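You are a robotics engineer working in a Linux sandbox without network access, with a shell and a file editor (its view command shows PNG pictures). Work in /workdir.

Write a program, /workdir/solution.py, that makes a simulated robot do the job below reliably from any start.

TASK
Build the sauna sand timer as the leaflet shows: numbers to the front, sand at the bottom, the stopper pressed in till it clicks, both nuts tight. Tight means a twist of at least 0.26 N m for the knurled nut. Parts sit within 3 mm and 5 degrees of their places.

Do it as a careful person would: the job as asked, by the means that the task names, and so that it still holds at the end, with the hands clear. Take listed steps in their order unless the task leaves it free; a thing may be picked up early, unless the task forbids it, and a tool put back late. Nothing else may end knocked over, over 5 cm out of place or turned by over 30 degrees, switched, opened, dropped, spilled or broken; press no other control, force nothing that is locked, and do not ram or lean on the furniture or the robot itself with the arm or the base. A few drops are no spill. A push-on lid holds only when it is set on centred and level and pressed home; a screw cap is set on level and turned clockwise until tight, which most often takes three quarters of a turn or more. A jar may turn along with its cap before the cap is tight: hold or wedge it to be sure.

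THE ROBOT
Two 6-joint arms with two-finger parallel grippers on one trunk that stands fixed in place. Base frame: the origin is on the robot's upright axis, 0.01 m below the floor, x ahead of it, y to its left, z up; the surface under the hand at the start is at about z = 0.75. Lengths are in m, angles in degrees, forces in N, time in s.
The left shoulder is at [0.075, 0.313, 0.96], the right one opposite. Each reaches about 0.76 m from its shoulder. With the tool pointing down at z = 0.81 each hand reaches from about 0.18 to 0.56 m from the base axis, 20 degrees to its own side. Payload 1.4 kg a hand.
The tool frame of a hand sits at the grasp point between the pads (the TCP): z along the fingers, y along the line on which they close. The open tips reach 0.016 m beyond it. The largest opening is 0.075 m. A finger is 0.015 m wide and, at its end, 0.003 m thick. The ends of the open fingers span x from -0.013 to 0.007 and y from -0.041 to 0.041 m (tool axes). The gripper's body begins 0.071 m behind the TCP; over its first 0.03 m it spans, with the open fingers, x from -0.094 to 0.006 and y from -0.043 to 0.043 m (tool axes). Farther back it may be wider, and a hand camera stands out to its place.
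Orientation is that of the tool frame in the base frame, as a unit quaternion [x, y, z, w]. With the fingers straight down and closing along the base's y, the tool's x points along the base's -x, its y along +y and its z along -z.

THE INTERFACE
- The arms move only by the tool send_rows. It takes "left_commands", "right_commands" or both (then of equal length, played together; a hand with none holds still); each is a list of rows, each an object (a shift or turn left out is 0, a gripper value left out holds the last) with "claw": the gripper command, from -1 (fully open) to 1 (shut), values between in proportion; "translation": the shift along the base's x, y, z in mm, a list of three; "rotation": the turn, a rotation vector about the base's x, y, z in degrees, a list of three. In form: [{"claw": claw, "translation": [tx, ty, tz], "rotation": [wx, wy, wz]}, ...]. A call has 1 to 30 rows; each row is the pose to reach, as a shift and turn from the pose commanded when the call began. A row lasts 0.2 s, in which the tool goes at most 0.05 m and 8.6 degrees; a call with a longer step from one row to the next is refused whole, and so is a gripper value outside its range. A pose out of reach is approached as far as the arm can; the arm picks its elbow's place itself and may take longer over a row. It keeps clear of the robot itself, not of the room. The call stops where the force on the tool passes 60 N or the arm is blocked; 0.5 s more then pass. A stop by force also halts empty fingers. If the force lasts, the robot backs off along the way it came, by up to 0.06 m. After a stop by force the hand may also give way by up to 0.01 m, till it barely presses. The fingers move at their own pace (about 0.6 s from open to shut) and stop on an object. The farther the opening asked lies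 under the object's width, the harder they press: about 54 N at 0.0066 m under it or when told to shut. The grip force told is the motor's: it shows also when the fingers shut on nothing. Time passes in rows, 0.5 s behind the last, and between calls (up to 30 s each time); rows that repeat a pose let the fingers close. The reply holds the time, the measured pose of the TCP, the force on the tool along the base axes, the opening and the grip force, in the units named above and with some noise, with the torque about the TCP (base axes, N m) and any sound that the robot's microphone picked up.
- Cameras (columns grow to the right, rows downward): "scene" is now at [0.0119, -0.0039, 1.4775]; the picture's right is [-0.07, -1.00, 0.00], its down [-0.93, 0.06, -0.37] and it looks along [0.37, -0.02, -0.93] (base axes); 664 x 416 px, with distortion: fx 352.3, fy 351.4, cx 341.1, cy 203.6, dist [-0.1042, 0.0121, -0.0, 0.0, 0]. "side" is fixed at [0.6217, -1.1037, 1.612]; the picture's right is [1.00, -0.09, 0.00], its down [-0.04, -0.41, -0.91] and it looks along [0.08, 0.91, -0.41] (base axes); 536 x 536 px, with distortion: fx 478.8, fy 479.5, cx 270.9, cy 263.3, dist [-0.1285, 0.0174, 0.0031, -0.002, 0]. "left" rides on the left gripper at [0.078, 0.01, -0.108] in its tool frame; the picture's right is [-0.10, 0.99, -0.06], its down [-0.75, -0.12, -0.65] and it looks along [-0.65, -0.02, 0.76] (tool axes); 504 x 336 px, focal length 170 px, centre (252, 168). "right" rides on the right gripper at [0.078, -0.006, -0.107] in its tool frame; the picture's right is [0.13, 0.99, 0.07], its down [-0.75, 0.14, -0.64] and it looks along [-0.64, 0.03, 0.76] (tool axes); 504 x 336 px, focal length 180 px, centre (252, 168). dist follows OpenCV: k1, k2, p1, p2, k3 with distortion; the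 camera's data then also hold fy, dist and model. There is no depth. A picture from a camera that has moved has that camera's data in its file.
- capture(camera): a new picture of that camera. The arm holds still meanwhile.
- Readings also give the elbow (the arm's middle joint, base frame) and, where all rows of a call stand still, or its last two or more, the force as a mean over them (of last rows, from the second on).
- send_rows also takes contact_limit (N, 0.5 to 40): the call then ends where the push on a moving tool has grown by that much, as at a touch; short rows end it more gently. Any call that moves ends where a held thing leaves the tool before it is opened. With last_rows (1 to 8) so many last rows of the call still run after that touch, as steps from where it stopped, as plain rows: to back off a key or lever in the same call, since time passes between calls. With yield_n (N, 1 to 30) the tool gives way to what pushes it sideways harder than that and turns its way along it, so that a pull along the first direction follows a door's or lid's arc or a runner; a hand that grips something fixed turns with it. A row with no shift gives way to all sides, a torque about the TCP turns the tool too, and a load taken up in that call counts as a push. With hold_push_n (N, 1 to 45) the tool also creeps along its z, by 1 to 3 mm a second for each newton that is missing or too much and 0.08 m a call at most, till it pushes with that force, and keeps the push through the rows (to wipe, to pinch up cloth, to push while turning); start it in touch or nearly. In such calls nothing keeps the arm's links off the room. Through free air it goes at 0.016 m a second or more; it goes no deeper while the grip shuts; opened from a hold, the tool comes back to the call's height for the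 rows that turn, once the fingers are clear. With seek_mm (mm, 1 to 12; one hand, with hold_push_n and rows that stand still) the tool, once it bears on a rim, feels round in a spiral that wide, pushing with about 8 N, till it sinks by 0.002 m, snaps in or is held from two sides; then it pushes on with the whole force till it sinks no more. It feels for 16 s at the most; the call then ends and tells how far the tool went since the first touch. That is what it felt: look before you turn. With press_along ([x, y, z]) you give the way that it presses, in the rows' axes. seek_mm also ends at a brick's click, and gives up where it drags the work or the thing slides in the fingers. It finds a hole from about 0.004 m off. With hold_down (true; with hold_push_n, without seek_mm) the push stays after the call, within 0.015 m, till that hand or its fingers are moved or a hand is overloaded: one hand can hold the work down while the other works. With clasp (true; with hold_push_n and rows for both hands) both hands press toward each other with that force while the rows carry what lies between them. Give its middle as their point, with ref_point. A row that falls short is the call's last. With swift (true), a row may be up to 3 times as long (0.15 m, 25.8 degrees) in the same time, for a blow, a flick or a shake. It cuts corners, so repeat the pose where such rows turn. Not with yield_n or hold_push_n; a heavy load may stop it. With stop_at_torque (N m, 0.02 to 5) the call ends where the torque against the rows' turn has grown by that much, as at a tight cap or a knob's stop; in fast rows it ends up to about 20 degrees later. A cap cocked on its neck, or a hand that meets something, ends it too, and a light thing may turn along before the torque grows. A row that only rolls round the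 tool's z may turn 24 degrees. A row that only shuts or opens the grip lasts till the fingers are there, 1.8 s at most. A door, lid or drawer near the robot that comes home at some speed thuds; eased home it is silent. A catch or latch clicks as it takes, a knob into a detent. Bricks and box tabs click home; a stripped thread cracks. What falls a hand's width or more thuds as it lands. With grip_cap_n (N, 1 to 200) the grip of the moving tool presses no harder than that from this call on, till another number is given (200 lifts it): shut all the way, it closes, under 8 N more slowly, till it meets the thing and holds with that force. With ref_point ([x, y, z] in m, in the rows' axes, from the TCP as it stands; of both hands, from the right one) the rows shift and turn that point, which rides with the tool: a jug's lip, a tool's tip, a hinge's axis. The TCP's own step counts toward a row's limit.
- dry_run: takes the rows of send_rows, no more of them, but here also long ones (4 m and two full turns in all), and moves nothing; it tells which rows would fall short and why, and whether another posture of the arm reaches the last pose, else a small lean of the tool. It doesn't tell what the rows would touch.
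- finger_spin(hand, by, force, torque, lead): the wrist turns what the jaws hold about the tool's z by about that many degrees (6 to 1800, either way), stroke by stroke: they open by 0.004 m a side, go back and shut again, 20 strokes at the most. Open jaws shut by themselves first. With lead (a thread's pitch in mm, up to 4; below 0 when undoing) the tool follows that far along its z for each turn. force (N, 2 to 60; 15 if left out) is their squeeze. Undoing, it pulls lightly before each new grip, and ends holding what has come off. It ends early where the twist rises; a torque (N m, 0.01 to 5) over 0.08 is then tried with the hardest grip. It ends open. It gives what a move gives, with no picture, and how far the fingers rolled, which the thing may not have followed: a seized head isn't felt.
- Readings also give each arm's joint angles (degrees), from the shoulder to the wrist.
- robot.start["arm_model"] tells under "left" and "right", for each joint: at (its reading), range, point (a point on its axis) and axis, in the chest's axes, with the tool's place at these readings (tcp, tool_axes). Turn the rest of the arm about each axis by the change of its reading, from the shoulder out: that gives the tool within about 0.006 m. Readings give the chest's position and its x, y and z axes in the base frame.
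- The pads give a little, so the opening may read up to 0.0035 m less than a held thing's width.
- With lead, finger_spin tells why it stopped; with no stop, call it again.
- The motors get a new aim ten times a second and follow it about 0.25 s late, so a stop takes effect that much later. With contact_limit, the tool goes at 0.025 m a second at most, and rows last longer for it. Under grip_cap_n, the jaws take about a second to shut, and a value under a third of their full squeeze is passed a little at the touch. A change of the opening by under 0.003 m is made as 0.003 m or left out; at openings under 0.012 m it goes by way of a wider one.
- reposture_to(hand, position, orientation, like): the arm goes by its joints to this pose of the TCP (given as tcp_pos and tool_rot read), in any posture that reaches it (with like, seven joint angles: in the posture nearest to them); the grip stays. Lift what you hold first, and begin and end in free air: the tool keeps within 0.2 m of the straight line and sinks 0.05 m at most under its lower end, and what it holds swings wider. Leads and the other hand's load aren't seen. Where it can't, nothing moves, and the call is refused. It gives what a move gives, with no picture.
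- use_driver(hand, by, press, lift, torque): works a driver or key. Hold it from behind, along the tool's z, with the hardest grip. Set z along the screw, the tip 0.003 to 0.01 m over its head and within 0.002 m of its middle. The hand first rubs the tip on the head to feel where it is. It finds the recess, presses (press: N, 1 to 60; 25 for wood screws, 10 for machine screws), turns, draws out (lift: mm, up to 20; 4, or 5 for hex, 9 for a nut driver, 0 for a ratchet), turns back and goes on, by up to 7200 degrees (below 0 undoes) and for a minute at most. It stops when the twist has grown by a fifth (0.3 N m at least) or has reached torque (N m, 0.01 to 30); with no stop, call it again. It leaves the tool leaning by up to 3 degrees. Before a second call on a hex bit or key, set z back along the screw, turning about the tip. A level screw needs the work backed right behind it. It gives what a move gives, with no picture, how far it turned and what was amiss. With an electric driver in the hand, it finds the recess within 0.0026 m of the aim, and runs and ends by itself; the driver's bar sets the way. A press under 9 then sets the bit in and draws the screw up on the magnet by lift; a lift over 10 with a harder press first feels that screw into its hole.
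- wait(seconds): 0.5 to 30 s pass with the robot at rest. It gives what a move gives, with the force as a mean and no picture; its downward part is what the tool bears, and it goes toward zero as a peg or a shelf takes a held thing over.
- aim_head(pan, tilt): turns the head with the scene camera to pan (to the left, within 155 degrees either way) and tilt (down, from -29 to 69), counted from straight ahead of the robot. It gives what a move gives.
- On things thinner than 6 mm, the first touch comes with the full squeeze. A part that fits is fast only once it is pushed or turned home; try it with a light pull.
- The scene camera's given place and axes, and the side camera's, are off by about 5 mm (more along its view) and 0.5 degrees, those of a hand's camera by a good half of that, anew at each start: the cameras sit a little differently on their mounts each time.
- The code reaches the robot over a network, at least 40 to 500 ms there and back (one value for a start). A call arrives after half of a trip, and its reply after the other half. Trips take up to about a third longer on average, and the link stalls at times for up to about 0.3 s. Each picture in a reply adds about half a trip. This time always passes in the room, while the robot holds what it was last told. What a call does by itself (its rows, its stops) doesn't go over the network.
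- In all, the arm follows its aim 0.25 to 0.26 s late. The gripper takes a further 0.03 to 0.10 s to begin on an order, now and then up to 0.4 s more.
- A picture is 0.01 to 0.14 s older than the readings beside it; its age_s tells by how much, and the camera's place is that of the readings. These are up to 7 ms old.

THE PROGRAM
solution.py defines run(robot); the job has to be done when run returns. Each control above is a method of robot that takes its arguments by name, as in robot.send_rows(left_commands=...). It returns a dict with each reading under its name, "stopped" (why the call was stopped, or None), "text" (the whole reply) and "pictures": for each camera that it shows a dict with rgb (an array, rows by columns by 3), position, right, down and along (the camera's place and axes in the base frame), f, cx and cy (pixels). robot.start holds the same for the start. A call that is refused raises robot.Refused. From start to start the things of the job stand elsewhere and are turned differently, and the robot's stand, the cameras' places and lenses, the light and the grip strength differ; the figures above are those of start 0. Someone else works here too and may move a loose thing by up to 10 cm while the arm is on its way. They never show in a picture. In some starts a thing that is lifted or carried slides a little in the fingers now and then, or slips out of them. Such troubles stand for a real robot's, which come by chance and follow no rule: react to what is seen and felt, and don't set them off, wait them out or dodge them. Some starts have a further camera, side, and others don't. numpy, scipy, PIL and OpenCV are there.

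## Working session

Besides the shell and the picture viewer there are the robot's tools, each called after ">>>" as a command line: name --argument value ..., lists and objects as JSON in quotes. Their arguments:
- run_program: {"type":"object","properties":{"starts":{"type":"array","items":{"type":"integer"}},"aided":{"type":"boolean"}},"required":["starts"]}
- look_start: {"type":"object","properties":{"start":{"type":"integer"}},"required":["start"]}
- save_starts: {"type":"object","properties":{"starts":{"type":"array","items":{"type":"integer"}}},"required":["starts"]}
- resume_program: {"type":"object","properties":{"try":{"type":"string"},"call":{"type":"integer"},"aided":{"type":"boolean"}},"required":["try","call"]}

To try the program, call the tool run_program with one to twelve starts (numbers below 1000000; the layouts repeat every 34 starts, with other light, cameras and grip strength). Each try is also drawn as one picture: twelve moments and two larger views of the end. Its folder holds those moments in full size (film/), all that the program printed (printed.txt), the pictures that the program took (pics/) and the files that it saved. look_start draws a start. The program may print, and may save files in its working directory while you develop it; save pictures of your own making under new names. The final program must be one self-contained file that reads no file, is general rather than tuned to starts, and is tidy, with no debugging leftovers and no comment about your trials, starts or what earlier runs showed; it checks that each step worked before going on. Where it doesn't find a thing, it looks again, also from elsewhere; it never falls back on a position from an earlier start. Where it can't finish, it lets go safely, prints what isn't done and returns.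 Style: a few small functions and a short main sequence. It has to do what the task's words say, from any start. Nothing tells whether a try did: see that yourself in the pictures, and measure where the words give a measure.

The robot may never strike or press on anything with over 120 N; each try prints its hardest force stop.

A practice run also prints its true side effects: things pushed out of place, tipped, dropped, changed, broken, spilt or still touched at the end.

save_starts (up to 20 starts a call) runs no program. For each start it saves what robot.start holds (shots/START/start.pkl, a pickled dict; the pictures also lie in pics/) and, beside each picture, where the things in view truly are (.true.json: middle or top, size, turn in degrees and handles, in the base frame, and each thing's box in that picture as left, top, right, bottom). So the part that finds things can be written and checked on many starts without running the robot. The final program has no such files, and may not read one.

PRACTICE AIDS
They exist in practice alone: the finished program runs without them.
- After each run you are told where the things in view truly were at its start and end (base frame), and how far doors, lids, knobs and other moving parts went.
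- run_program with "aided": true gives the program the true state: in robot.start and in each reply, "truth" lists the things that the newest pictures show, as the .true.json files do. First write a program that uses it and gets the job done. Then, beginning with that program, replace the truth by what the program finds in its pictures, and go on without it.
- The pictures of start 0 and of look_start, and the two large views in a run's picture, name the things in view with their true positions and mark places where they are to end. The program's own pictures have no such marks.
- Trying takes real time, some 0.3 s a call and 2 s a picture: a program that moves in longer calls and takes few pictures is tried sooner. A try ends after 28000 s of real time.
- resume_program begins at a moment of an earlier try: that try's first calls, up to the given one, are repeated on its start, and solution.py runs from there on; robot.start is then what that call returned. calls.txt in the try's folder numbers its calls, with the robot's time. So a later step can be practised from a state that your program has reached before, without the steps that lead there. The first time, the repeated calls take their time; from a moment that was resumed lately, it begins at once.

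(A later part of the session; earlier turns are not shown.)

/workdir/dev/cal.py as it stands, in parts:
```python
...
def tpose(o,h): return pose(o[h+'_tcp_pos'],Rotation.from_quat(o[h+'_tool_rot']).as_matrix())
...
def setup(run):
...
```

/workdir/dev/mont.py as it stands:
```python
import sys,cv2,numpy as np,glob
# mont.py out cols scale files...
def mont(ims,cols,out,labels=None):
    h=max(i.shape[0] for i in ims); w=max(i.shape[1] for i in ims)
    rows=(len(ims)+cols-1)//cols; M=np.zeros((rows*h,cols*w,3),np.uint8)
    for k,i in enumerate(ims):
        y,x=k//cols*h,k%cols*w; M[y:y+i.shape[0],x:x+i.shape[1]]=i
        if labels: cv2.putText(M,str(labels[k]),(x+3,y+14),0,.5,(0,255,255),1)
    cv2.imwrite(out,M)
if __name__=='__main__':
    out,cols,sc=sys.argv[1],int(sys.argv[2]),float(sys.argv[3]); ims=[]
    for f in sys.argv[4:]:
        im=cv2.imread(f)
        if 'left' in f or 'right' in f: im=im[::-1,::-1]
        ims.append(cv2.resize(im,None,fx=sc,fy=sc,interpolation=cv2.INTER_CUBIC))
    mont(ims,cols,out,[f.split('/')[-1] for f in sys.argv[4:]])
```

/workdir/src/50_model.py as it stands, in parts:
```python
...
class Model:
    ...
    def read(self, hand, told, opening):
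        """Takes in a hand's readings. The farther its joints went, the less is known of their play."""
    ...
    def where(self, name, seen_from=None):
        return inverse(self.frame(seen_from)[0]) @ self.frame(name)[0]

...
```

```bash
cd /workdir && cat dev/geom.py dev/cal.py dev/xlib.py dev/u.py; cat dev/par.json
```

```text
# parametric geometry for calibration
def doubt(xy,z,tilt,yaw): return np.array([xy*MM,xy*MM,z*MM,tilt*DEG,tilt*DEG,yaw*DEG])
PAR=dict(mat_l=714,mat_w=314,jig_y=33,cl_h=8,ce_x=81,ce_t=10,ce_l=50,ce_y=33,cs_x=56,cs_l=40,cs_t=10,cs_y=37,
 gh=44,gh_h=14,gh_x=-190,gh_y=90,sh_l=70,sh_w=26,sh_h=14,sh_x=-300,sh_y=90,
 base_h=20,rod_x=57,rod_y=-4,rod_r=4,seat_r=13.7,slot_l=52,slot_w=6.4,slot_y=20.5,tip_r=2.5,tip_h=2.4,
 bar_hole=5,bar_r=14,bar_ring=19,bar_x=57,w_hole=4.8,sp_hole=5,sand_r=11.5,sand_h=38,
 st_r=14,st_h=9,st_top=15,st_sh=20,nut_sh=13,nut_r2=11,nut_h2=16.3,nut_top=6,
 sp_a=13,sp_r1=8,sp_b=17,sp_r2=10,sp_c=20,sp_r3=8,sp_d=26,sp_r4=9.8,sp_r5=10.3,gl_a=44,gl_r=8,gl_n=3)
def finger(side):
    s=Shape(); m=np.array([1,side,1]); up=[(1,0,0),(1,0,0)]
    for line in ([(7.3,0,14),(7.3,1.7,12.6),(7.1,6.3,-12.2),(7.9,12.5,-29.2),(7.8,20.6,-48.2)],[(10.3,20,-54.2),(12.6,18.8,-60.2)],[(-4.6,0,15.8),(-18.6,0,-0.2),(-31.6,0,-21.2),(-39.9,0,-34.2)]):
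        l=np.array(line)*m; s.edges(l[:-1],l[1:],up)
    s.solid(np.array([(7.3,0,14),(7.3,2,13),(-4.6,0,15.8),(-4.6,2,15.8),(-18.6,0,0),(7.3,0,-13),(7.3,6.5,-13),(-27,0,-13),(-27,6.5,-13)])*m)
    s.solid(np.array([(7.3,0,-11),(7.3,6,-11),(-25,0,-11),(-25,6,-11),(8,21,-50),(11,0,-71),(11,20,-71),(-75,0,-71),(-75,24,-71)])*m)
    return s
def shapes(p):
    g=type('G',(),p); S={}
    b=Shape(3).outline(oblong(g.mat_l,g.mat_w,0))
    for s in(1,-1):
        b.box(g.ce_t,g.ce_l,0,g.cl_h,(s*g.ce_x,g.ce_y))
        for t in(1,-1): b.box(g.cs_l,g.cs_t,0,g.cl_h,(s*g.cs_x,g.jig_y+t*g.cs_y))
    S['board']=b.box(g.gh,g.gh,0,g.gh_h,(g.gh_x,g.gh_y)).box(g.sh_l,g.sh_w,0,g.sh_h,(g.sh_x,g.sh_y))
    b=Shape(1.5).box(150,62,0,g.base_h).outline(circle(g.seat_r,g.base_h,(0,g.rod_y))).outline(oblong(g.slot_l,g.slot_w,g.base_h,(0,g.slot_y)))
    for s in(1,-1): b.turned([(g.rod_r,g.base_h),(g.rod_r,146.4-g.tip_h),(g.tip_r,146.4)],(s*g.rod_x,g.rod_y),24)
    S['base']=b
    S['scale']=Shape(1.5).box(50,5,0,106)
    S['glass']=Shape(1.5).turned([(g.sand_r,1.5),(g.sand_r,g.sand_h)]).turned([(13,0),(13,g.gl_a),(g.gl_r,52),(g.gl_n,58),(g.gl_r,64),(13,116-g.gl_a),(13,116)],opaque=False)
    half=[(10.5,0),(10.5,g.sp_a),(g.sp_r1,g.sp_b),(g.sp_r2,g.sp_c),(g.sp_r3,g.sp_d),(g.sp_r4,40)]
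    S['spindle 1']=S['spindle 2']=Shape(1.5).turned(half+[(g.sp_r5,50)]+[(r,100-z) for r,z in half[::-1]]).outline(circle(g.sp_hole,100))
    b=Shape(1.5).box(150,44,0,14).outline(circle(g.bar_r,14)).outline(circle(g.bar_ring,14))
    for s in(1,-1): b.outline(circle(g.bar_hole,14,(s*g.bar_x,0)))
    S['crossbar']=b
    S['stopper']=Shape(1.5).turned([(g.st_r,0),(g.st_r,g.st_h),(17,g.st_h),(17,g.st_sh),(g.st_top,23)])
    S['washer 1']=S['washer 2']=Shape(1.2).turned([(11.15,0),(11.15,4.3)]).outline(circle(g.w_hole,4.3))
    S['nut 1']=S['nut 2']=Shape(1.2).turned([(13,0),(13,g.nut_sh),(g.nut_r2,g.nut_h2),(g.nut_top,18)])
    return S
KIT=shapes(PAR)
FINGERS={f'{h} finger {s:+d}':(h,s) for h in HANDS for s in(1,-1)}
PALM=Shape().solid(np.vstack([oblong(102,96,z,(-44,0)) for z in(-71,-101)])).solid(np.vstack([circle(32,z,(-44,0),8) for z in(-100,-200)]))
SHAPES={**KIT,**{n:finger(s) for n,(h,s) in FINGERS.items()},'left':PALM,'right':PALM}
JOINT_ZERO_DOUBT=np.full(6,1.5*DEG); JOINT_SAG=np.zeros(1); JOINT_SAG_DOUBT=np.zeros(1); JOINT_PLAY=np.full(6,.7*DEG); PLAY_MEMORY=.01*DEG; EDGE_NOISE=.6
def sag_pattern(h,q): return np.zeros((6,1))
import sys; sys.path.insert(0,'/workdir/dev')
from u import *
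for f in ('src/00_head','src/10_arm','src/20_shape','dev/geom','src/40_picture','src/50_model'): exec(open(f'/workdir/{f}.py').read())
NM={'minute scale':'scale','sand glass':'glass','timer crossbar':'crossbar','rubber stopper':'stopper','timer base':'base','sand timer kit board':'board','spindle':'spindle #','timer washer':'washer #','knurled nut':'nut #'}
def tpose(o,h): return pose(o[h+'_tcp_pos'],Rotation.from_quat(o[h+'_tool_rot']).as_matrix())
def draw(m,p,names,s=3,box=None):
    im=cv2.resize((255*(p.rgb[...,::-1]/255)**.7).astype(np.uint8),None,fx=s,fy=s,interpolation=cv2.INTER_CUBIC)
    O=m.outlines(p,names)
    for o in O:
        for u in o.uv: cv2.circle(im,tuple((((u+.5)*s-.5)*16).astype(int)),10,(255,0,255),-1,cv2.LINE_AA,4)
    if box is not None:
        c=(O[names.index(box[0])].uv.max(0)+O[names.index(box[0])].uv.min(0))/2*s; im=cv2.getRectSubPix(im,(box[1],box[1]),tuple(np.round(c)+.5))
    return im if p.camera=='scene' else im[::-1,::-1].copy()
def mat_finder(p):
    c=cv2.GaussianBlur(p.rgb,(0,0),1); cool=((c[...,1]+c[...,2])/2-c[...,0])/(c.mean(2)+10)
    n,lab,st,_=cv2.connectedComponentsWithStats(cv2.morphologyEx((cool>-.03).astype(np.uint8),cv2.MORPH_OPEN,np.ones((3,3)))); 
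    st[0,4]=0; sc=[(cool[lab==i].clip(0,.1)).sum() if st[i,4]>300 else 0 for i in range(n)]; mask=np.zeros(cool.shape,np.uint8)
    cv2.fillConvexPoly(mask,cv2.convexHull(cv2.findNonZero((lab==np.argmax(sc)).astype(np.uint8))),255)
    return Picture(p.camera,dict(rgb=np.dstack([mask]*3),right=[1,0,0],down=[0,1,0],along=[0,0,1],position=[0,0,0],f=1,cx=0,cy=0)).edges_across
def search(m,p,names,n=3000):
    O=[o for o in m.outlines(p,names) if len(o.uv)>5]; rng=np.random.default_rng(0)
    if not O: return None
    J=np.concatenate([np.stack([m.pixels(p,o,np.array([d]))[1] for d in((1,0),(0,1))],1) for o in O]); uv=np.vstack([o.uv for o in O]); nr=np.vstack([o.normals for o in O])
    ix=rng.permutation(len(uv))[:250]; J,uv,nr=J[ix],uv[ix],nr[ix]
    w,V=np.linalg.eigh(m.spread); L=V*np.sqrt(w.clip(0)); U,S,Vt=np.linalg.svd(J.reshape(-1,len(w))@L,full_matrices=False); B=(U*S)[:,:6]; best=np.zeros((1,6))
    for sg,bl in((1,2.5),(.4,1.5),(.15,1),(.06,.7)):
        H=best[rng.integers(len(best),size=n)]+rng.normal(size=(n,6))*sg; sc=p.match(uv+(H@B.T).reshape(n,-1,2),nr,cv2.GaussianBlur(p.grain,(0,0),bl)).mean(1)-.002*(H**2).sum(1); best=H[np.argsort(-sc)[:20]]; n=800
    return L@Vt[:6].T@best[0]
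def setup(run):
    log=pickle.load(open(run+'/log.pkl','rb')); o=log[0][2]; m=Model(); cnt={}
    for h in HANDS:
        m.read(h,tpose(o,h),o[h+'_gripper_width']); m.put(h+' lens',inverse(tpose(o,h))@Picture(h,o['pictures'][h]).told_pose,doubt(2,3,.3,.3),h)
    TT={}
    for t in o['truth']:
        n=NM.get(t['name'])
        if n: cnt[n]=cnt.get(n,0)+1; TT[n.replace('#',str(cnt[n]))]=pose([*t['centre'][:2],t['foot_top_z'][0]])@turn(2,t['yaw']*DEG)
        if n=='board': m.put('size',np.array([t['size'][0]/.72]),[.0005])
    TT['board'][2,3]=TT['base'][2,3]; m.put('board',TT['board'],doubt(.3,.3,0,.3))
    for n,T in TT.items():
        if n!='board':
            T=inverse(TT['board'])@T
            if abs(T[2,3])<.0012: T[2,3]=0
            m.put(n,T,doubt(.6,.4 if T[2,3] else 0,1.5 if n=='scale' else 0,.4),'board')
    return m,log
def each(m,log):
    for i,(n,kw,o,_) in enumerate(log):
        if 'left_tcp_pos' in o:
            for h in HANDS: m.read(h,tpose(o,h),o[h+'_gripper_width'])
        if n=='capture':
            p=Picture(kw['camera'],o['pictures'][kw['camera']])
            for t in o.get('truth',[]):
                if t['name']=='rubber stopper' and np.linalg.norm(m.where('stopper')[:2,3]-t['centre'][:2])>.01: T=inverse(m.where('board'))@pose(t['centre']); T[2,3]=0; m.put('stopper',T,doubt(.6,0,0,0),'board')
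            yield i,p
def score(m,p,names): return {o.name:(len(o.uv),p.match(o.uv,o.normals).mean()) for o in m.outlines(p,names) if len(o.uv)>10}
if __name__=='__main__':
  for run in sys.argv[1:]:
    m,log=setup(run); out=[]; seen=set()
    for i,p in each(m,log):
        h=p.camera; fing=[n for n in FINGERS if n.startswith(h)]
        if h!='scene': m.put(h+' play',np.zeros(6),JOINT_PLAY)
        if h not in seen:
            if fing: m.fit(p,fing,step=search(m,p,fing))
            m.fit(p,['board'],(16,11,8,6,4,3),finder=mat_finder(p)); seen.add(h)
        names=list(KIT); m.fit(p,names+fing,step=search(m,p,names))
        s=score(m,p,names); tot=sum(a*b for a,b in s.values())/sum(a for a,b in s.values())
        print(i,h[0],f'{tot:.2f}',end=' | ')
        out.append((i,dict(m.values),tot))
    pickle.dump(out,open(run+'/fit.pkl','wb')); print()
    ims=[]
    for (i,p),(j,v,_) in zip(each(m,log),out):
        m.values=v
        if i in(4,18,22,38,48,84): ims.append(cv2.resize(draw(m,p,list(SHAPES),1.5),(756,504)))
    mont(ims,2,'pics/a.png')
import numpy as np, pickle, time
from scipy.spatial.transform import Rotation as Rot
np.set_printoptions(precision=4,suppress=True,linewidth=160)
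LO=np.array([-148,-88,2,-88,2,-118.]); HI=np.array([173,118,175,88,178,118.])
def ik(hand,p,R):
    s=1 if hand=='left' else -1
    w=p-0.1663*R[:,2]-0.044*R[:,0]-[0.06,0.3*s,0.96]
    az=np.arctan2(w[1],w[0]); e=np.array([np.cos(az),np.sin(az),0]); n=np.array([-e[1],e[0],0])
    z=R[:,2]; pitch=np.arctan2(-z[2],z@e); out=np.arcsin(np.clip(z@n,-1,1))
    r=w@e-0.02-0.074*np.cos(pitch); h=w[2]+0.074*np.sin(pitch)
    a,b=0.264,np.hypot(.245,.06); d=np.hypot(r,h)
    if d>=a+b: return None
    sh=np.arctan2(r,h)-np.arccos((a*a+d*d-b*b)/(2*a*d))
    el=np.pi-np.arccos((a*a+b*b-d*d)/(2*a*b))+np.arctan2(.06,.245)
    wp=pitch-sh-el+np.pi/2
    R0=(Rot.from_euler('z',az)*Rot.from_euler('y',pitch)*Rot.from_euler('z',out)).as_matrix()
    y=R0.T@R[:,1]; roll=np.arctan2(y[2],y[1])
    return np.degrees([-s*az,sh,el,wp,np.pi/2+s*out,-s*roll])
def tool(yaw,pitch,roll=0):
    """pitch: 90 = down, 0 = level"""
    return (Rot.from_euler('z',yaw,degrees=True)*Rot.from_euler('y',90+pitch,degrees=True)*Rot.from_euler('z',roll,degrees=True)).as_matrix()
class Rig:
    def __init__(s,robot):
        s.r=robot; s.last=robot.start; s.log=[]
        s.cmd={h:s.pose(h) for h in('left','right')}
        s.note('start',{},robot.start)
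    def note(s,name,kw,o):
        s.log.append((name,kw,dict(o),dict(s.cmd)))
        if 'left_tcp_pos' in o: s.last=o
    def call(s,name,**kw):
        o=getattr(s.r,name)(**kw); s.note(name,kw,o); return o
    def pose(s,h): return np.array(s.last[h+'_tcp_pos']),Rot.from_quat(s.last[h+'_tool_rot']).as_matrix()
    def go(s,h,p=None,R=None,claw=None,step=0.04,hold=0,**kw):
        p0,R0=s.cmd[h]; p=p0 if p is None else np.array(p,float); R=R0 if R is None else R
        w=np.degrees(Rot.from_matrix(R@R0.T).as_rotvec()); d=p-p0
        n=max(1,int(np.ceil(max(np.linalg.norm(d)/step,np.linalg.norm(w)/8))))
        if n+hold>30:
            s.go(h,p0+d/2,Rot.from_rotvec(np.radians(w/2)).as_matrix()@R0,claw,step); return s.go(h,p,R,claw,step,hold,**kw)
        rows=[dict(translation=list(d*1000*min(1,i/n)),rotation=list(w*min(1,i/n))) for i in range(1,n+1+hold)]
        if claw is not None:
            for r in rows: r['claw']=claw
        s.cmd[h]=(p,R)
        return s.call('send_rows',**{h+'_commands':rows},**kw)
    def save(s,name='log.pkl'): pickle.dump(s.log,open(name,'wb'))
def fk(hand,q):
    s=1 if hand=='left' else -1
    q=np.radians(q); E=lambda a,t:Rot.from_euler(a,t).as_matrix()
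    R=E('z',-s*q[0]); p=np.array([.06,.3*s,.96])+R@[.02,0,0]
    R=R@E('y',q[1]); p=p+R@[0,0,.264]
    R=R@E('y',q[2]-np.pi/2); p=p+R@[.245,0,.06]
    R=R@E('y',q[3]); p=p+R@[.074,0,0]
    R=R@E('z',s*(q[4]-np.pi/2))@E('x',-s*q[5])@E('y',np.pi/2)
    return p+R@[.044,0,.1663],R
import json,pickle,glob,os,numpy as np,cv2,sys
sys.path.insert(0,'/workdir/dev')
from mont import mont
np.set_printoptions(precision=4,suppress=True,linewidth=170)
def truth(i):
    T={}
    for f in glob.glob(f'/workdir/shots/{i}/pics/*.true.json'):
        for t in json.load(open(f))['things']: T[(t['name'],tuple(t['centre']))]=t
    return [T[k] for k in sorted(T)]
def start(i): return pickle.load(open(f'/workdir/shots/{i}/start.pkl','rb'))
def proj(c,P):
    R=np.array([c['right'],c['down'],c['along']]); q=(np.asarray(P)-c['position'])@R.T
    x,y=q[...,0]/q[...,2],q[...,1]/q[...,2]
    if c.get('dist') is not None:
        k1,k2,p1,p2,k3=c['dist']; r=x*x+y*y; g=1+k1*r+k2*r*r+k3*r**3
        x,y=x*g+2*p1*x*y+p2*(r+2*x*x),y*g+p1*(r+2*y*y)+2*p2*x*y
    return np.stack([c['f']*x+c['cx'],c.get('fy',c['f'])*y+c['cy']],-1)
def crop(f,x,y,w,h,s):
    im=cv2.imread(f) if isinstance(f,str) else f
    if isinstance(f,str) and ('left' in f or 'right' in f): im=im[::-1,::-1]
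    M=np.array([[s,0,-s*x],[0,s,-s*y]],float)
    return cv2.warpAffine(np.ascontiguousarray(im),M,(int(w*s),int(h*s)),flags=cv2.INTER_CUBIC)
{"mat_l": 711.3404428607727, "mat_w": 311.20902856015954, "jig_y": 33.50439652700997, "cl_h": 8.67581813539428, "ce_x": 81.71249358593019, "ce_t": 11.81592217643903, "ce_l": 45.85847492756126, "ce_y": 33.5846049582018, "cs_x": 55.007560190087865, "cs_l": 39.849390810711554, "cs_t": 11.82467510842835, "cs_y": 37.595960430300515, "gh": 50.08342695300356, "gh_h": 15.884098878358651, "gh_x": -190.00351089035127, "gh_y": 90.50466196686355, "sh_l": 69.90351751577418, "sh_w": 30.071627850772867, "sh_h": 15.647451158036098, "sh_x": -299.8762760924634, "sh_y": 90.51918071305187, "base_h": 19.82787658301122, "rod_x": 56.00745112218782, "rod_y": -2.9229646215914777, "rod_r": 3.9477297651905885, "seat_r": 13.516727150186998, "slot_l": 50.76645989267402, "slot_w": 5.939003567272234, "slot_y": 20.197450966110242, "tip_r": 3.101290201318913, "tip_h": 2.640657756233135, "bar_hole": 4.607934647108409, "bar_r": 13.859211153527871, "bar_ring": 19.200887808914775, "bar_x": 55.94432327743152, "w_hole": 12.103004013325181, "sp_hole": 4.326693700973178, "sand_r": 12.312300224039987, "sand_h": 36.31212324221206, "st_r": 12.398225580706958, "st_h": 3.5267100501410567, "st_top": 13.822963845016883, "st_sh": 19.802435065979086, "nut_sh": 13.014129209145873, "nut_r2": 11.425847261028961, "nut_h2": 15.428259749751092, "nut_top": 5.496765409900006, "sp_a": 11.823085421414564, "sp_r1": 8.149271925082841, "sp_b": 16.16169524279179, "sp_r2": 10.437343240885289, "sp_c": 20.96112959732804, "sp_r3": 8.66159356807505, "sp_d": 27.320365775206486, "sp_r4": 10.40960225109128, "sp_r5": 10.506407782136266, "gl_a": 40.217039323746796, "gl_r": 6.720898659411412, "gl_n": 2.925956191155211}
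```

View /workdir/start0/pics/000_scene.png

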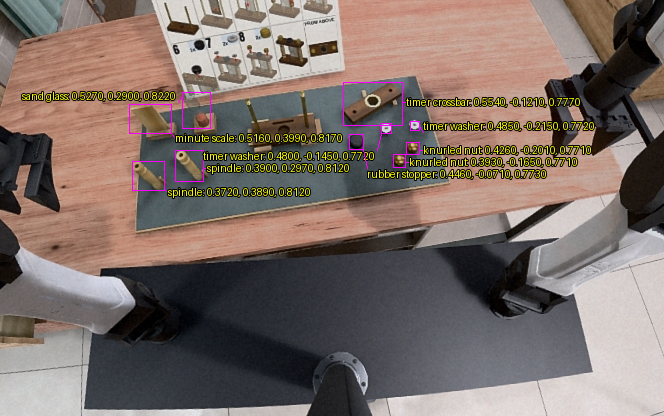

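```bash
cd /workdir && cat dev/x3.py dev/x4.py dev/mont.py; ls runs/008_start26 runs/008_start26/pics | head -80; ls runs/009_start26; cat runs/009_start26/printed.txt | head -30
```

```text
def run(robot):
    g=Rig(robot); t0=time.time()
    try:
        g.go('left',[.33,.45,.98],tool(0,70)); g.go('right',[.33,-.45,.98],tool(0,70))
        g.call('aim_head',pan=7,tilt=58); o=g.call('capture',camera='scene')
        T={}
        for t in robot.start['truth']: T.setdefault(t['name'],[]).append(t)
        B=np.array(T['timer base'][0]['centre']); z0=T['timer base'][0]['foot_top_z'][0]; B[2]=z0
        def at(n,i=0): return np.array(T[n][i]['centre'][:2]+[z0])
        def look(h,p,yaw,pitch,roll=0,cap=True,claw=None):
            R=tool(yaw,pitch,roll); q=ik(h,np.array(p),R)
            if q is None or (q<LO+1).any() or (q>HI-1).any(): print('skip',h,p,yaw,pitch); return
            o=g.go(h,p,R,hold=1 if claw is None else 4,claw=claw)
            if cap: g.call('capture',camera=h)
        L='left'
        look(L,B+[-.12,.25,.22],0,75)
        for c in(-.5,0,.5,1,-1): look(L,B+[-.12,.25,.22],0,75,claw=c)
        look(L,B+[-.12,.12,.22],-30,75)
        look(L,at('minute scale')+[-.02,0,.14],0,65)
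        look(L,at('minute scale')+[0,0,.125],-35,60)
        look(L,at('sand glass')+[0,0,.14],-30,60)
        look(L,at('sand glass')+[0,0,.14],25,60)
        look(L,at('sand glass')+[-.02,0,.14],0,70)
        for i in (0,1):
            look(L,at('spindle',i)+[0,0,.15],0,60,cap=False)
            look(L,at('spindle',i)+[0.02,0,.13],0,40)
            look(L,at('spindle',i)+[0.0,0,.12],-30,50)
            look(L,at('spindle',i)+[0,0,.15],0,60,cap=False)
        look(L,B+[-.08,.05,.2],-40,60)
        look(L,B+[0,.05,.18],-50,60)
        look(L,B+[0,0,.18],-10,70)
        look(L,B+[0,.05,.18],0,30)
        look(L,B+[-.08,0,.18],0,60)
        look(L,B+[-.06,0,.1],0,60)
        look(L,B+[-.06,0,.06],-20,45)
        look(L,B+[-.1,0,.2],-20,60)
        look(L,B+[-.1,-.15,.18],-50,55)
        look(L,[.33,.45,.98],0,70)
        L='right'
        look(L,B+[-.12,-.25,.22],0,75)
        look(L,B+[-.08,-.08,.2],40,60)
        look(L,B+[0,-.05,.18],50,60)
        look(L,B+[0,0,.18],20,55)
        look(L,B+[0,-.05,.18],30,30)
        look(L,B+[-.08,0,.18],20,60)
        look(L,B+[-.06,0,.09],10,55)
        look(L,B+[-.06,-.05,.07],50,55)
        look(L,at('rubber stopper')+[0,0,.06],30,60)
        look(L,at('rubber stopper')+[0.02,0,.05],10,40)
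        look(L,at('timer crossbar')+[-.03,-.02,.07],0,60)
        look(L,at('timer crossbar')+[0.02,0,.06],20,70)
        look(L,at('timer washer')+[0,0,.05],20,80)
        look(L,at('timer washer',1)+[0.04,0,.055],0,45)
        look(L,at('knurled nut')+[0.03,0,.05],20,40)
        look(L,at('knurled nut',1)+[0.03,0,.05],0,80)
        look(L,[.33,-.45,.98],0,70)
        print(time.time()-t0)
    finally: g.save()
def run(robot):
    g=Rig(robot); t0=time.time()
    try:
        def look(h,p,yaw,pitch,roll=0,claw=None):
            R=tool(yaw,pitch,roll); q=ik(h,np.array(p),R)
            if q is None or (q<LO+1).any() or (q>HI-1).any(): print('skip',h,p,yaw,pitch,q); return
            o=g.go(h,p,R,hold=1 if claw is None else 4,claw=claw)
        def both(): g.call('capture',camera='left'); g.call('capture',camera='right')
        look('left',[.40,.06,1.12],-45,50); look('right',[.40,-.06,1.12],45,50); both()
        look('left',[.40,.02,1.06],0,50); both()
        look('left',[.40,.02,1.06],0,20); both()
        look('left',[.40,.02,1.06],0,20,claw=1); both()
        look('left',[.40,.02,1.06],-60,20,claw=-1); both()
        look('left',[.40,.02,1.06],-60,0,90); both()
        look('right',[.40,-.09,1.12],45,20,claw=-1); both()
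        for c in (0,1): look('right',[.40,-.09,1.12],45,20,claw=c); both(); print(g.last['right_gripper_width'],g.last['right_finger_force'])
    finally: g.save()
import sys,cv2,numpy as np,glob
# mont.py out cols scale files...
def mont(ims,cols,out,labels=None):
    h=max(i.shape[0] for i in ims); w=max(i.shape[1] for i in ims)
    rows=(len(ims)+cols-1)//cols; M=np.zeros((rows*h,cols*w,3),np.uint8)
    for k,i in enumerate(ims):
        y,x=k//cols*h,k%cols*w; M[y:y+i.shape[0],x:x+i.shape[1]]=i
        if labels: cv2.putText(M,str(labels[k]),(x+3,y+14),0,.5,(0,255,255),1)
    cv2.imwrite(out,M)
if __name__=='__main__':
    out,cols,sc=sys.argv[1],int(sys.argv[2]),float(sys.argv[3]); ims=[]
    for f in sys.argv[4:]:
        im=cv2.imread(f)
        if 'left' in f or 'right' in f: im=im[::-1,::-1]
        ims.append(cv2.resize(im,None,fx=sc,fy=sc,interpolation=cv2.INTER_CUBIC))
    mont(ims,cols,out,[f.split('/')[-1] for f in sys.argv[4:]])
runs/008_start26:
calls.txt
film
film.png
fit.pkl
log.pkl
pics
printed.txt
sfm.pkl
solution.py

runs/008_start26/pics:
000_left.json
000_left.png
000_right.json
000_right.png
000_scene.json
000_scene.png
000_side.json
000_side.png
005_scene.json
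005_scene.png
007_left.json
007_left.png
009_left.json
009_left.png
012_left.json
012_left.png
014_left.json
014_left.png
016_left.json
016_left.png
019_left.json
019_left.png
021_left.json
021_left.png
024_left.json
024_left.png
026_left.json
026_left.png
028_left.json
028_left.png
031_left.json
031_left.png
033_left.json
033_left.png
037_left.json
037_left.png
039_left.json
039_left.png
044_left.json
044_left.png
046_left.json
046_left.png
050_left.json
050_left.png
052_left.json
052_left.png
055_left.json
055_left.png
057_left.json
057_left.png
059_left.json
059_left.png
062_left.json
062_left.png
064_left.json
064_left.png
067_left.json
067_left.png
069_left.json
069_left.png
072_left.json
072_left.png
074_right.json
074_right.png
077_right.json
077_right.png
079_right.json
079_right.png
calls.txt
film
film.png
log.pkl
pics
printed.txt
solution.py
0.038 0.1
0.0 43.6
```

View /workdir/pics/a.png

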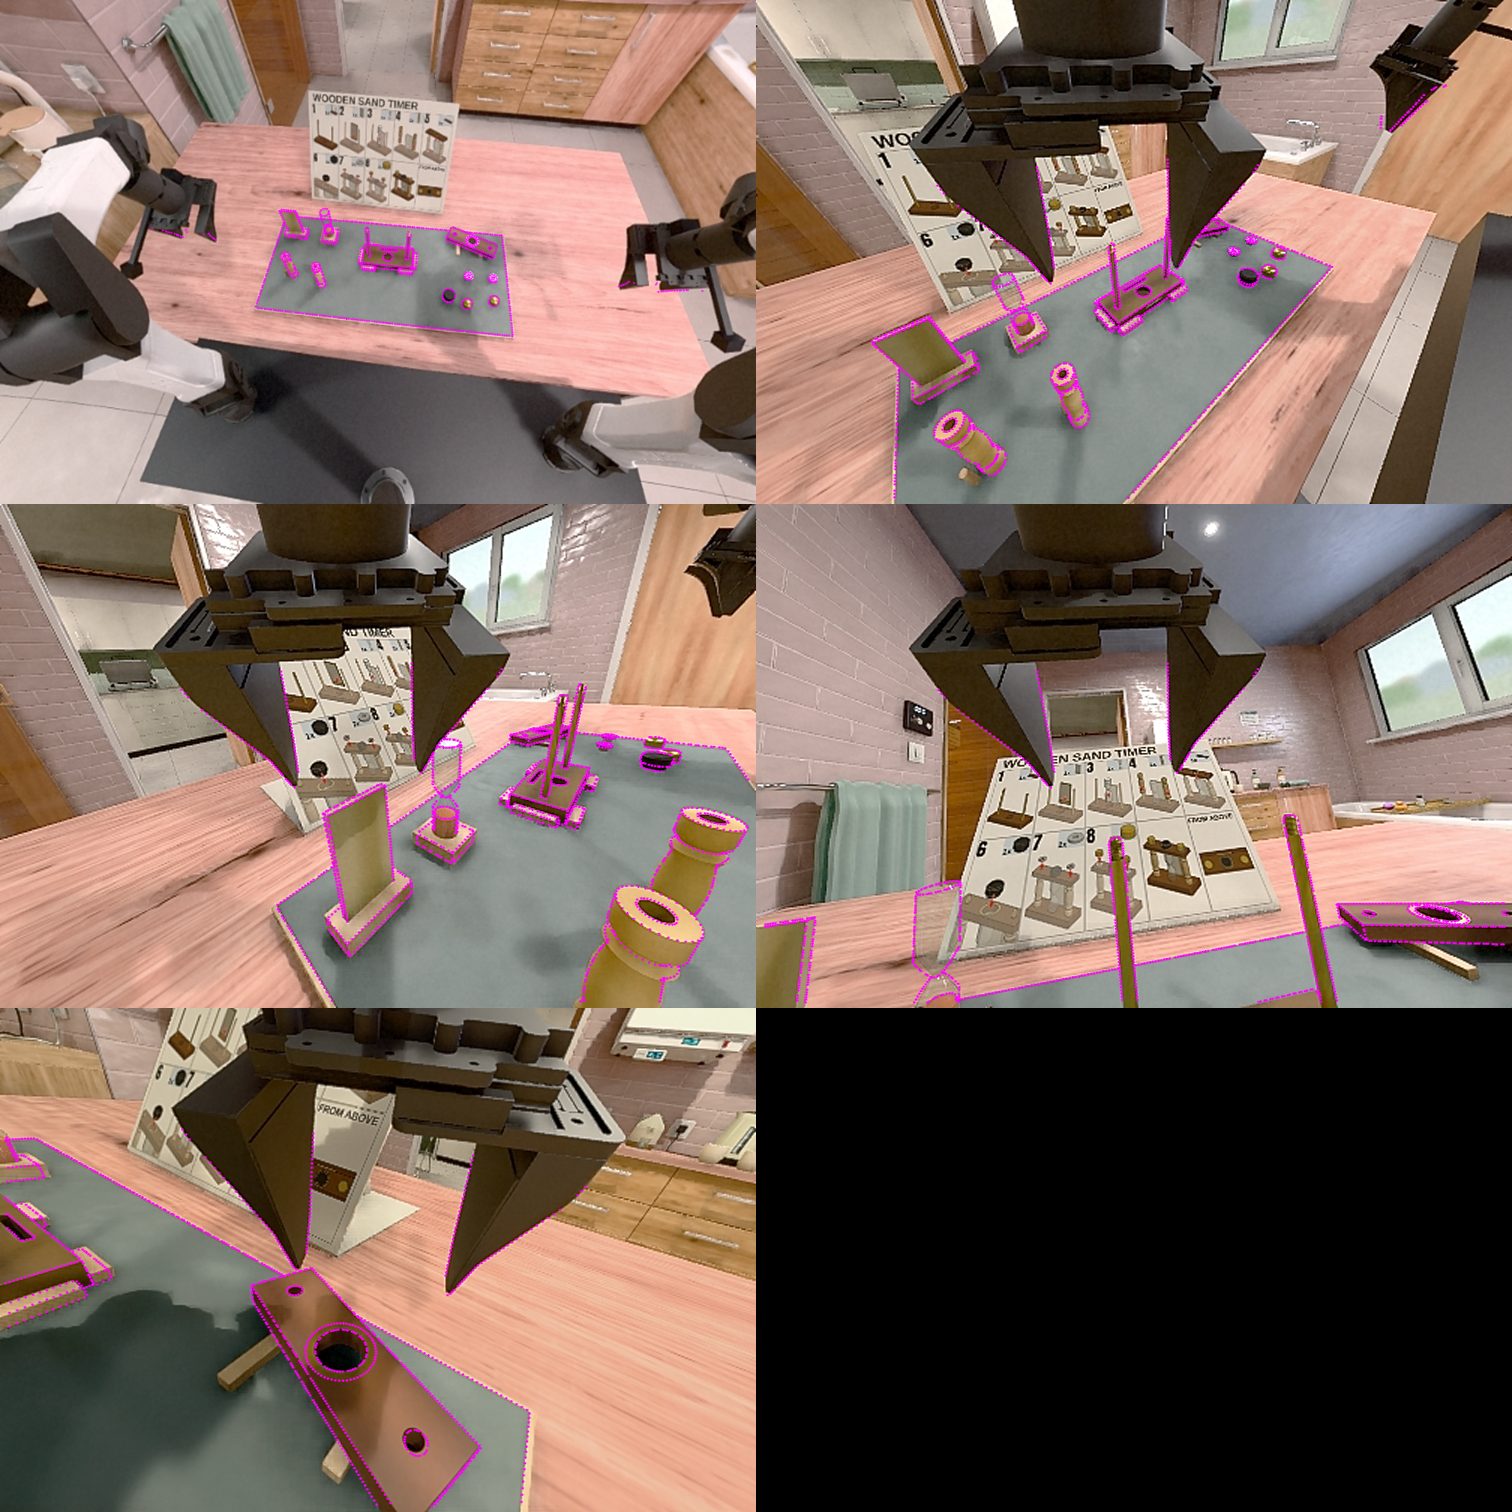

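```bash
cd /workdir && export OMP_NUM_THREADS=1 OPENBLAS_NUM_THREADS=1 && cat dev/cal2.py && cat > dev/jerr.py <<'EOF'
from cal import *
D={}
for run in sys.argv[1:]:
    m,log=setup(run); out=pickle.load(open(run+'/fit.pkl','rb')); F={i:v for i,v,_ in out}
    prev={}
    for i,(n,kw,o,cmd) in enumerate(log):
        if 'left_tcp_pos' in o:
            for h in HANDS:
                q0=m.joints[h].copy(); m.read(h,tpose(o,h),o[h+'_gripper_width']); d=m.joints[h]-q0
                prev[h]=np.where(abs(d)>.3*DEG,np.sign(d),prev.get(h,0))
        if i in F and kw['camera'] in HANDS:
            h=kw['camera']; v=F[i]; e=(v[h+' zeros']+v[h+' play'])/DEG
            D.setdefault((run[-2:],h),[]).append((m.joints[h]/DEG,e,prev[h]))
for k,L in D.items():
    print(k)
    for q,e,d in L: print(' '.join(f'{x:5.0f}' for x in q),' |',' '.join(f'{x:6.2f}' for x in e),' |',' '.join(f'{x:2.0f}' for x in d))
pickle.dump(D,open('/tmp/jerr.pkl','wb'))
EOF
cd dev && python jerr.py ../runs/008_start26 ../runs/008_start29
```

```text
exec(open('/workdir/dev/cal.py').read().split("if __name__")[0])
from scipy.spatial import cKDTree
keys=list(PAR)
if os.path.exists('dev/par.json'): PAR.update(json.load(open('dev/par.json')))
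old=Model.pixels
def pixels(s,p,o,d):
    D=DER[o.name][o.index] if o.name in KIT else None
    if D is None: return old(s,p,o,d)
    o=o._replace(points=o.points+D@s.values['geo']); uv,rows=old(s,p,o,d)
    C=inverse(s.camera_frame(p)[0])@s.where(o.name)
    sl=np.column_stack([((p.project(carry(C,(o.points+a*1e-6)*s.size))-uv)*d).sum(1)*1e6 for a in np.eye(3)])
    rows[:,s.slots['geo']]=np.einsum('ni,nij->nj',sl,D); return uv,rows
Model.pixels=pixels
for it in range(int(sys.argv[1])):
  res=[]
  for k in keys: PAR[k]+=np.random.uniform(-1e-2,1e-2)
  KIT.update(shapes(PAR)); SHAPES.update(KIT); DER={n:np.zeros((len(s.points),3,len(keys))) for n,s in KIT.items()}
  for j,k in enumerate(keys):
    S=shapes({**PAR,k:PAR[k]+1e-4})
    for n in KIT:
        d=(S[n].points[cKDTree(S[n].points).query(KIT[n].points)[1]]-KIT[n].points)/1e-4; d[abs(d).max(1)>.003]=0; DER[n][...,j]=d
  for run in sys.argv[2:]:
    m,log=setup(run); m.put('geo',np.zeros(len(keys)),np.full(len(keys),1.)); out=[]; prev=pickle.load(open(run+'/fit.pkl','rb'))
    for n,v in prev[-1][1].items():
        if n in m.values and n!='geo' and n not in KIT and n!='size': m.values[n]=v
    for (i,p),pv in zip(each(m,log),prev):
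        h=p.camera; fing=[n for n in FINGERS if n.startswith(h)]; step=np.zeros(len(m.spread))
        if h!='scene': m.put(h+' play',np.zeros(6),JOINT_PLAY*2); step[m.slots[h+' play']]=pv[1][h+' play']+pv[1][h+' zeros']-m.values[h+' zeros']
        names=list(KIT)
        if 16<=i: m.fit(p,names+fing,step=step)
        else: m.shift(m.values,step)
        s=score(m,p,names); tot=sum(a*b for a,b in s.values())/sum(a for a,b in s.values())
        out.append((i,dict(m.values),tot))
    pickle.dump(out,open(run+'/fit.pkl','wb')); res.append((m.values['geo'],np.diag(m.spread)[m.slots['geo']])); print(np.mean([o[2] for o in out[6:]]),m.size,m.values['base'][:3,3]/m.size*1000)
  res=np.array(res); d=(res[:,0]/res[:,1]).sum(0)/(1/res[:,1]).sum(0)
  txt=' '.join(f"{k}={PAR[k]+d[j]:.2f}({res[0,0,j]-res[-1,0,j]:+.1f})" for j,k in enumerate(keys))
  for j,k in enumerate(keys): PAR[k]+=d[j]
print(txt); json.dump(PAR,open('dev/par.json','w'))
('26', 'left')
   -2    -3   109    58    89    -2  |  -0.31  -2.37   1.93  -1.46   0.20   0.37  |  1 -1  1 -1  1  1
   -2    -3   109    59    89    -2  |  -0.28  -2.20   1.68  -1.20   0.15   0.34  |  1 -1  1 -1  1  1
   -2    -3   109    59    89    -2  |  -0.31  -2.22   1.69  -1.18   0.15   0.34  |  1 -1  1 -1  1  1
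   -2    -3   109    59    89    -2  |  -0.25  -2.19   1.66  -1.17   0.14   0.20  |  1 -1  1 -1  1  1
   -2    -3   109    59    89    -2  |  -0.16  -2.21   1.63  -1.13   0.27   0.24  |  1 -1  1 -1  1  1
   -2    -3   109    59    89    -2  |   0.22  -2.11   1.62  -1.11   0.79   1.64  |  1 -1  1 -1  1  1
   24     2   105    59    89    -6  |   0.80  -1.77   1.61  -1.43   1.37   2.12  |  1  1 -1 -1 -1 -1
   -5    23    98    34    88    -5  |   0.22  -1.77   2.23  -1.81   0.68   1.31  | -1  1 -1 -1 -1  1
   -9    28    94    34    70   -39  |   0.12  -1.80   2.48  -2.26   0.64   1.33  | -1  1 -1 -1 -1 -1
    6    27    95    32    78   -22  |   0.11  -1.76   2.42  -2.08   0.76   1.31  |  1 -1  1 -1  1  1
   11    27    93    34   107    32  |   0.28  -1.51   1.89  -1.49   0.77   1.59  |  1 -1 -1  1  1  1
    9    29    89    42    94     8  |   0.43  -1.70   2.23  -1.92   0.81   1.58  | -1  1 -1  1 -1 -1
   -2    -7   149   -11    89    -2  |   0.29  -2.07   1.53  -0.89   0.66   1.35  | -1 -1  1 -1 -1 -1
  -10    -3   140    10    66   -33  |   0.10  -2.01   1.69  -1.38   0.58   1.38  | -1  1 -1  1 -1 -1
   18    -8   149    -8   104    13  |   0.48  -1.88   1.31  -0.69   1.00   1.42  |  1 -1  1 -1  1 -1
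    9    -8   145     4    77   -16  |   0.64  -2.13   1.51  -1.03   1.27   1.59  | -1  1 -1  1 -1 -1
   30     4   110    36    85    -9  |   0.65  -1.76   1.98  -1.77   1.59   1.68  |  1  1 -1  1 -1 -1
   23    21    92    39    78   -23  |   0.65  -1.74   2.16  -1.98   1.34   1.50  | -1  1 -1  1 -1 -1
   32    35    69    56    97    20  |   0.50  -1.50   2.30  -1.92   1.19   1.70  |  1  1 -1  1  1  1
   35     9   125    -9   119    20  |   0.71  -1.15   1.40  -1.25   1.42   1.40  |  1 -1  1 -1  1 -1
   41    14   101    40   110    37  |   0.81  -1.05   1.25  -1.09   1.33   1.82  |  1  1 -1  1 -1  1
   40    23   108    24   109    36  |   0.90  -1.09   1.43  -1.32   1.24   1.56  | -1  1  1 -1 -1 -1
   40    22   131   -17   104    14  |   0.86  -0.94   1.35  -1.43   1.44   1.25  | -1 -1  1 -1 -1 -1
   41     8   106    38   101    18  |   0.84  -1.14   1.33  -1.29   1.51   1.57  |  1 -1 -1  1 -1  1
   53    27    87    31    92     3  |   0.71  -0.77   1.53  -1.66   1.53   1.06  |  1  1 -1 -1 -1 -1
  -30    -1   105    58    81   -28  |  -0.52  -1.28   1.29  -1.47  -0.03   0.69  | -1 -1  1  1 -1 -1
('26', 'right')
   22     1   105    59    95    21  |   1.09  -1.12   0.98  -0.94   0.68  -2.78  |  1  1  1  1  1  1
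   41    15    97    38    91     2  |   1.02  -0.42   0.49  -0.79   1.49  -3.17  |  1  1 -1 -1 -1 -1
   37    34    73    43    84   -11  |   1.01  -0.59   0.89  -1.11   1.40  -3.44  | -1  1 -1  1 -1 -1
   45    39    66    41   103    20  |   0.80  -0.11   0.53  -0.80   1.29  -3.57  |  1  1 -1 -1  1  1
   41    19   115   -12    99     6  |   1.20  -0.29   0.68  -1.00   1.50  -3.99  | -1 -1  1 -1 -1 -1
   51    30    79    44   105    27  |   0.93   0.16   0.08  -0.68   1.25  -3.36  |  1  1 -1  1  1  1
   51    37    89    25   112    35  |   0.69   0.22   0.03  -0.51   0.97  -3.53  |  1  1  1 -1  1  1
   42    31   109     6    86    -7  |   1.00  -0.26   0.66  -1.12   1.46  -3.74  | -1 -1  1 -1 -1 -1
   32    17   130     3    91     1  |   1.13  -0.59   0.67  -1.03   1.16  -3.42  | -1 -1  1 -1  1  1
   37    19   144   -30   110    18  |   0.86  -0.48   0.34  -0.47   1.05  -3.74  |  1  1  1 -1  1  1
   15    31   105    14    98    13  |   0.70  -0.87   1.02  -0.99   0.68  -3.45  | -1  1 -1  1 -1 -1
   14    51    70    39    89    -5  |   0.63  -1.10   1.81  -1.80   0.59  -3.68  | -1  1 -1  1 -1 -1
   20    38    97    36    90    -0  |   0.50  -0.66   0.96  -1.36   0.53  -3.45  |  1 -1  1 -1  1  1
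   12    24   132   -19    98     8  |   0.84  -0.67   0.75  -0.98   0.52  -3.77  | -1 -1  1 -1  1  1
   24    16   153   -38    94     3  |   0.91  -0.69   0.69  -0.90   1.29  -3.61  |  1 -1  1 -1 -1 -1
   11    28   112    30    92    11  |   0.76  -0.83   0.93  -1.21   0.56  -3.50  | -1  1 -1  1 -1  1
  -31     1   105    58    80   -29  |   0.02  -1.66   1.68  -1.53  -0.35  -3.79  | -1 -1 -1  1 -1 -1
('29', 'left')
    6     3   103    58    91     5  |  -0.59   0.07  -0.14   1.19   0.19   1.91  |  1  1  1 -1  1  1
    5     4   103    58    91     5  |  -0.52   0.25  -0.37   1.18   0.23   2.07  |  1  1 -1  1  1  1
    5     4   103    58    91     5  |  -0.49   0.41  -0.61   1.45   0.26   2.15  |  1  1 -1  1  1  1
    6     4   103    58    91     5  |  -0.52   0.40  -0.60   1.45   0.29   2.01  |  1  1 -1  1  1  1
    5     4   103    58    91     5  |  -0.52   0.42  -0.65   1.50   0.27   2.00  |  1  1 -1  1  1  1
    6     4   103    58    91     5  |  -0.43   0.95  -0.97   1.50   0.35   2.53  |  1  1 -1  1  1  1
   27    12    94    59    90    -2  |  -0.61   0.61  -0.62   1.56   0.70   2.27  |  1  1 -1  1 -1 -1
    1    34    81    40    90     0  |   0.11   1.24  -1.86   2.41   0.48   2.81  | -1  1 -1 -1 -1  1
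   -2    38    79    38    73   -33  |   0.08   1.24  -2.01   2.60   0.63   3.04  | -1  1 -1 -1 -1 -1
   11    38    79    36    80   -17  |  -0.28   1.34  -1.91   2.62   0.47   2.82  |  1 -1 -1 -1  1  1
   15    39    74    43   108    36  |  -0.26   1.31  -2.02   2.58   0.50   2.99  |  1  1 -1  1  1  1
   13    41    70    50    95    13  |  -0.01   1.41  -2.35   2.80   0.74   2.93  | -1  1 -1  1 -1 -1
   -3     3   140   -12    88    -2  |   0.03   1.11  -1.03   1.87   0.51   3.20  | -1 -1  1 -1 -1 -1
  -10     6   131    10    66   -32  |   0.12   1.13  -1.21   1.81   0.53   3.16  | -1  1 -1  1 -1 -1
   19     2   140   -10   104    13  |  -0.72   0.98  -0.69   1.43   0.06   2.60  |  1 -1  1 -1  1 -1
   12     2   136     3    79   -14  |  -0.44   0.99  -0.95   1.73   0.26   2.60  | -1 -1 -1  1 -1 -1
   32    14    99    37    86    -6  |  -0.71   0.82  -0.82   1.90   0.73   2.47  |  1  1 -1  1 -1 -1
   26    32    77    43    79   -21  |  -0.34   1.02  -1.43   2.38   0.69   2.66  | -1  1 -1  1 -1 -1
   34    52    41    68    97    22  |  -0.57   1.73  -2.88   3.02   0.62   2.52  |  1  1 -1  1  1  1
   36    19   113    -5   120    21  |  -0.64   0.83  -0.33   1.16   0.25   2.27  |  1 -1  1 -1  1 -1
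   42    25    87    45   110    38  |  -0.66   0.72  -0.70   1.72   0.63   2.43  |  1  1 -1  1 -1  1
   41    33    93    30   109    37  |  -0.36   0.72  -0.83   1.91   0.70   2.57  | -1  1  1 -1 -1 -1
   41    31   118   -11   105    16  |  -0.59   0.64  -0.50   1.75   0.47   2.45  | -1 -1  1 -1 -1 -1
   42    19    94    40   101    19  |  -0.65   0.70  -0.49   1.62   0.87   2.50  |  1 -1 -1  1 -1  1
   53    39    68    38    92     3  |  -0.60   0.71  -0.63   2.03   0.88   2.66  |  1  1 -1 -1 -1 -1
  -31     0   104    58    80   -29  |   0.34   0.66  -0.44   1.33   0.37   3.79  | -1 -1  1  1 -1 -1
('29', 'right')
   13     5   102    58    93    12  |  -1.07   0.79  -0.97   1.40  -1.50  -0.81  |  1  1 -1 -1  1  1
   34    15    97    38    87    -5  |  -1.38   0.50  -0.41   1.41  -1.44  -1.11  |  1  1 -1 -1 -1 -1
   31    35    72    44    81   -16  |  -0.94   0.77  -1.17   1.88  -1.35  -0.81  | -1  1 -1  1 -1 -1
   39    38    69    39   100    15  |  -1.13   0.87  -0.99   1.68  -1.45  -1.04  |  1  1 -1 -1  1  1
   33    19   115   -13    93     2  |  -1.03   1.00  -0.59   1.30  -1.89  -0.86  | -1 -1  1 -1 -1 -1
   45    28    83    40   102    21  |  -1.26   0.70  -0.60   1.54  -1.45  -1.16  |  1  1 -1  1  1  1
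   45    35    93    21   109    29  |  -1.29   0.71  -0.60   1.52  -1.33  -1.09  |  1  1  1 -1  1  1
   34    31   109     6    81   -12  |  -1.34   0.67  -0.76   1.94  -1.56  -1.01  | -1 -1  1 -1 -1 -1
   32    28   114     8    91     2  |  -1.18   0.72  -1.02   1.97  -1.66  -1.11  | -1 -1  1  1  1  1
   36    27   129   -24   109    17  |  -1.38   0.62  -0.58   1.36  -1.82  -1.25  |  1 -1  1 -1  1  1
   10    33   103    14    95     9  |  -0.61   0.82  -1.50   2.17  -1.23  -0.28  | -1  1 -1  1 -1 -1
   10    52    68    40    87    -9  |  -0.82   1.34  -2.53   2.60  -1.37  -0.29  | -1  1 -1  1 -1 -1
   14    39    95    37    89    -6  |  -1.05   0.85  -1.62   2.12  -1.44  -0.46  |  1 -1  1 -1  1  1
    6    26   130   -19    93     3  |  -0.53   0.73  -0.99   1.61  -1.60  -0.27  | -1 -1  1 -1  1  1
   21    16   153   -38    91     1  |  -1.43   0.59  -0.91   1.91  -1.86  -0.73  |  1 -1  1 -1 -1 -1
    4    19   126    24    90     3  |  -0.50   0.79  -1.37   1.72  -1.52  -0.36  | -1  1 -1  1 -1  1
  -30     1   105    58    80   -28  |  -0.01   0.79  -0.62   0.92  -1.71   0.68  | -1 -1 -1  1 -1 -1
```

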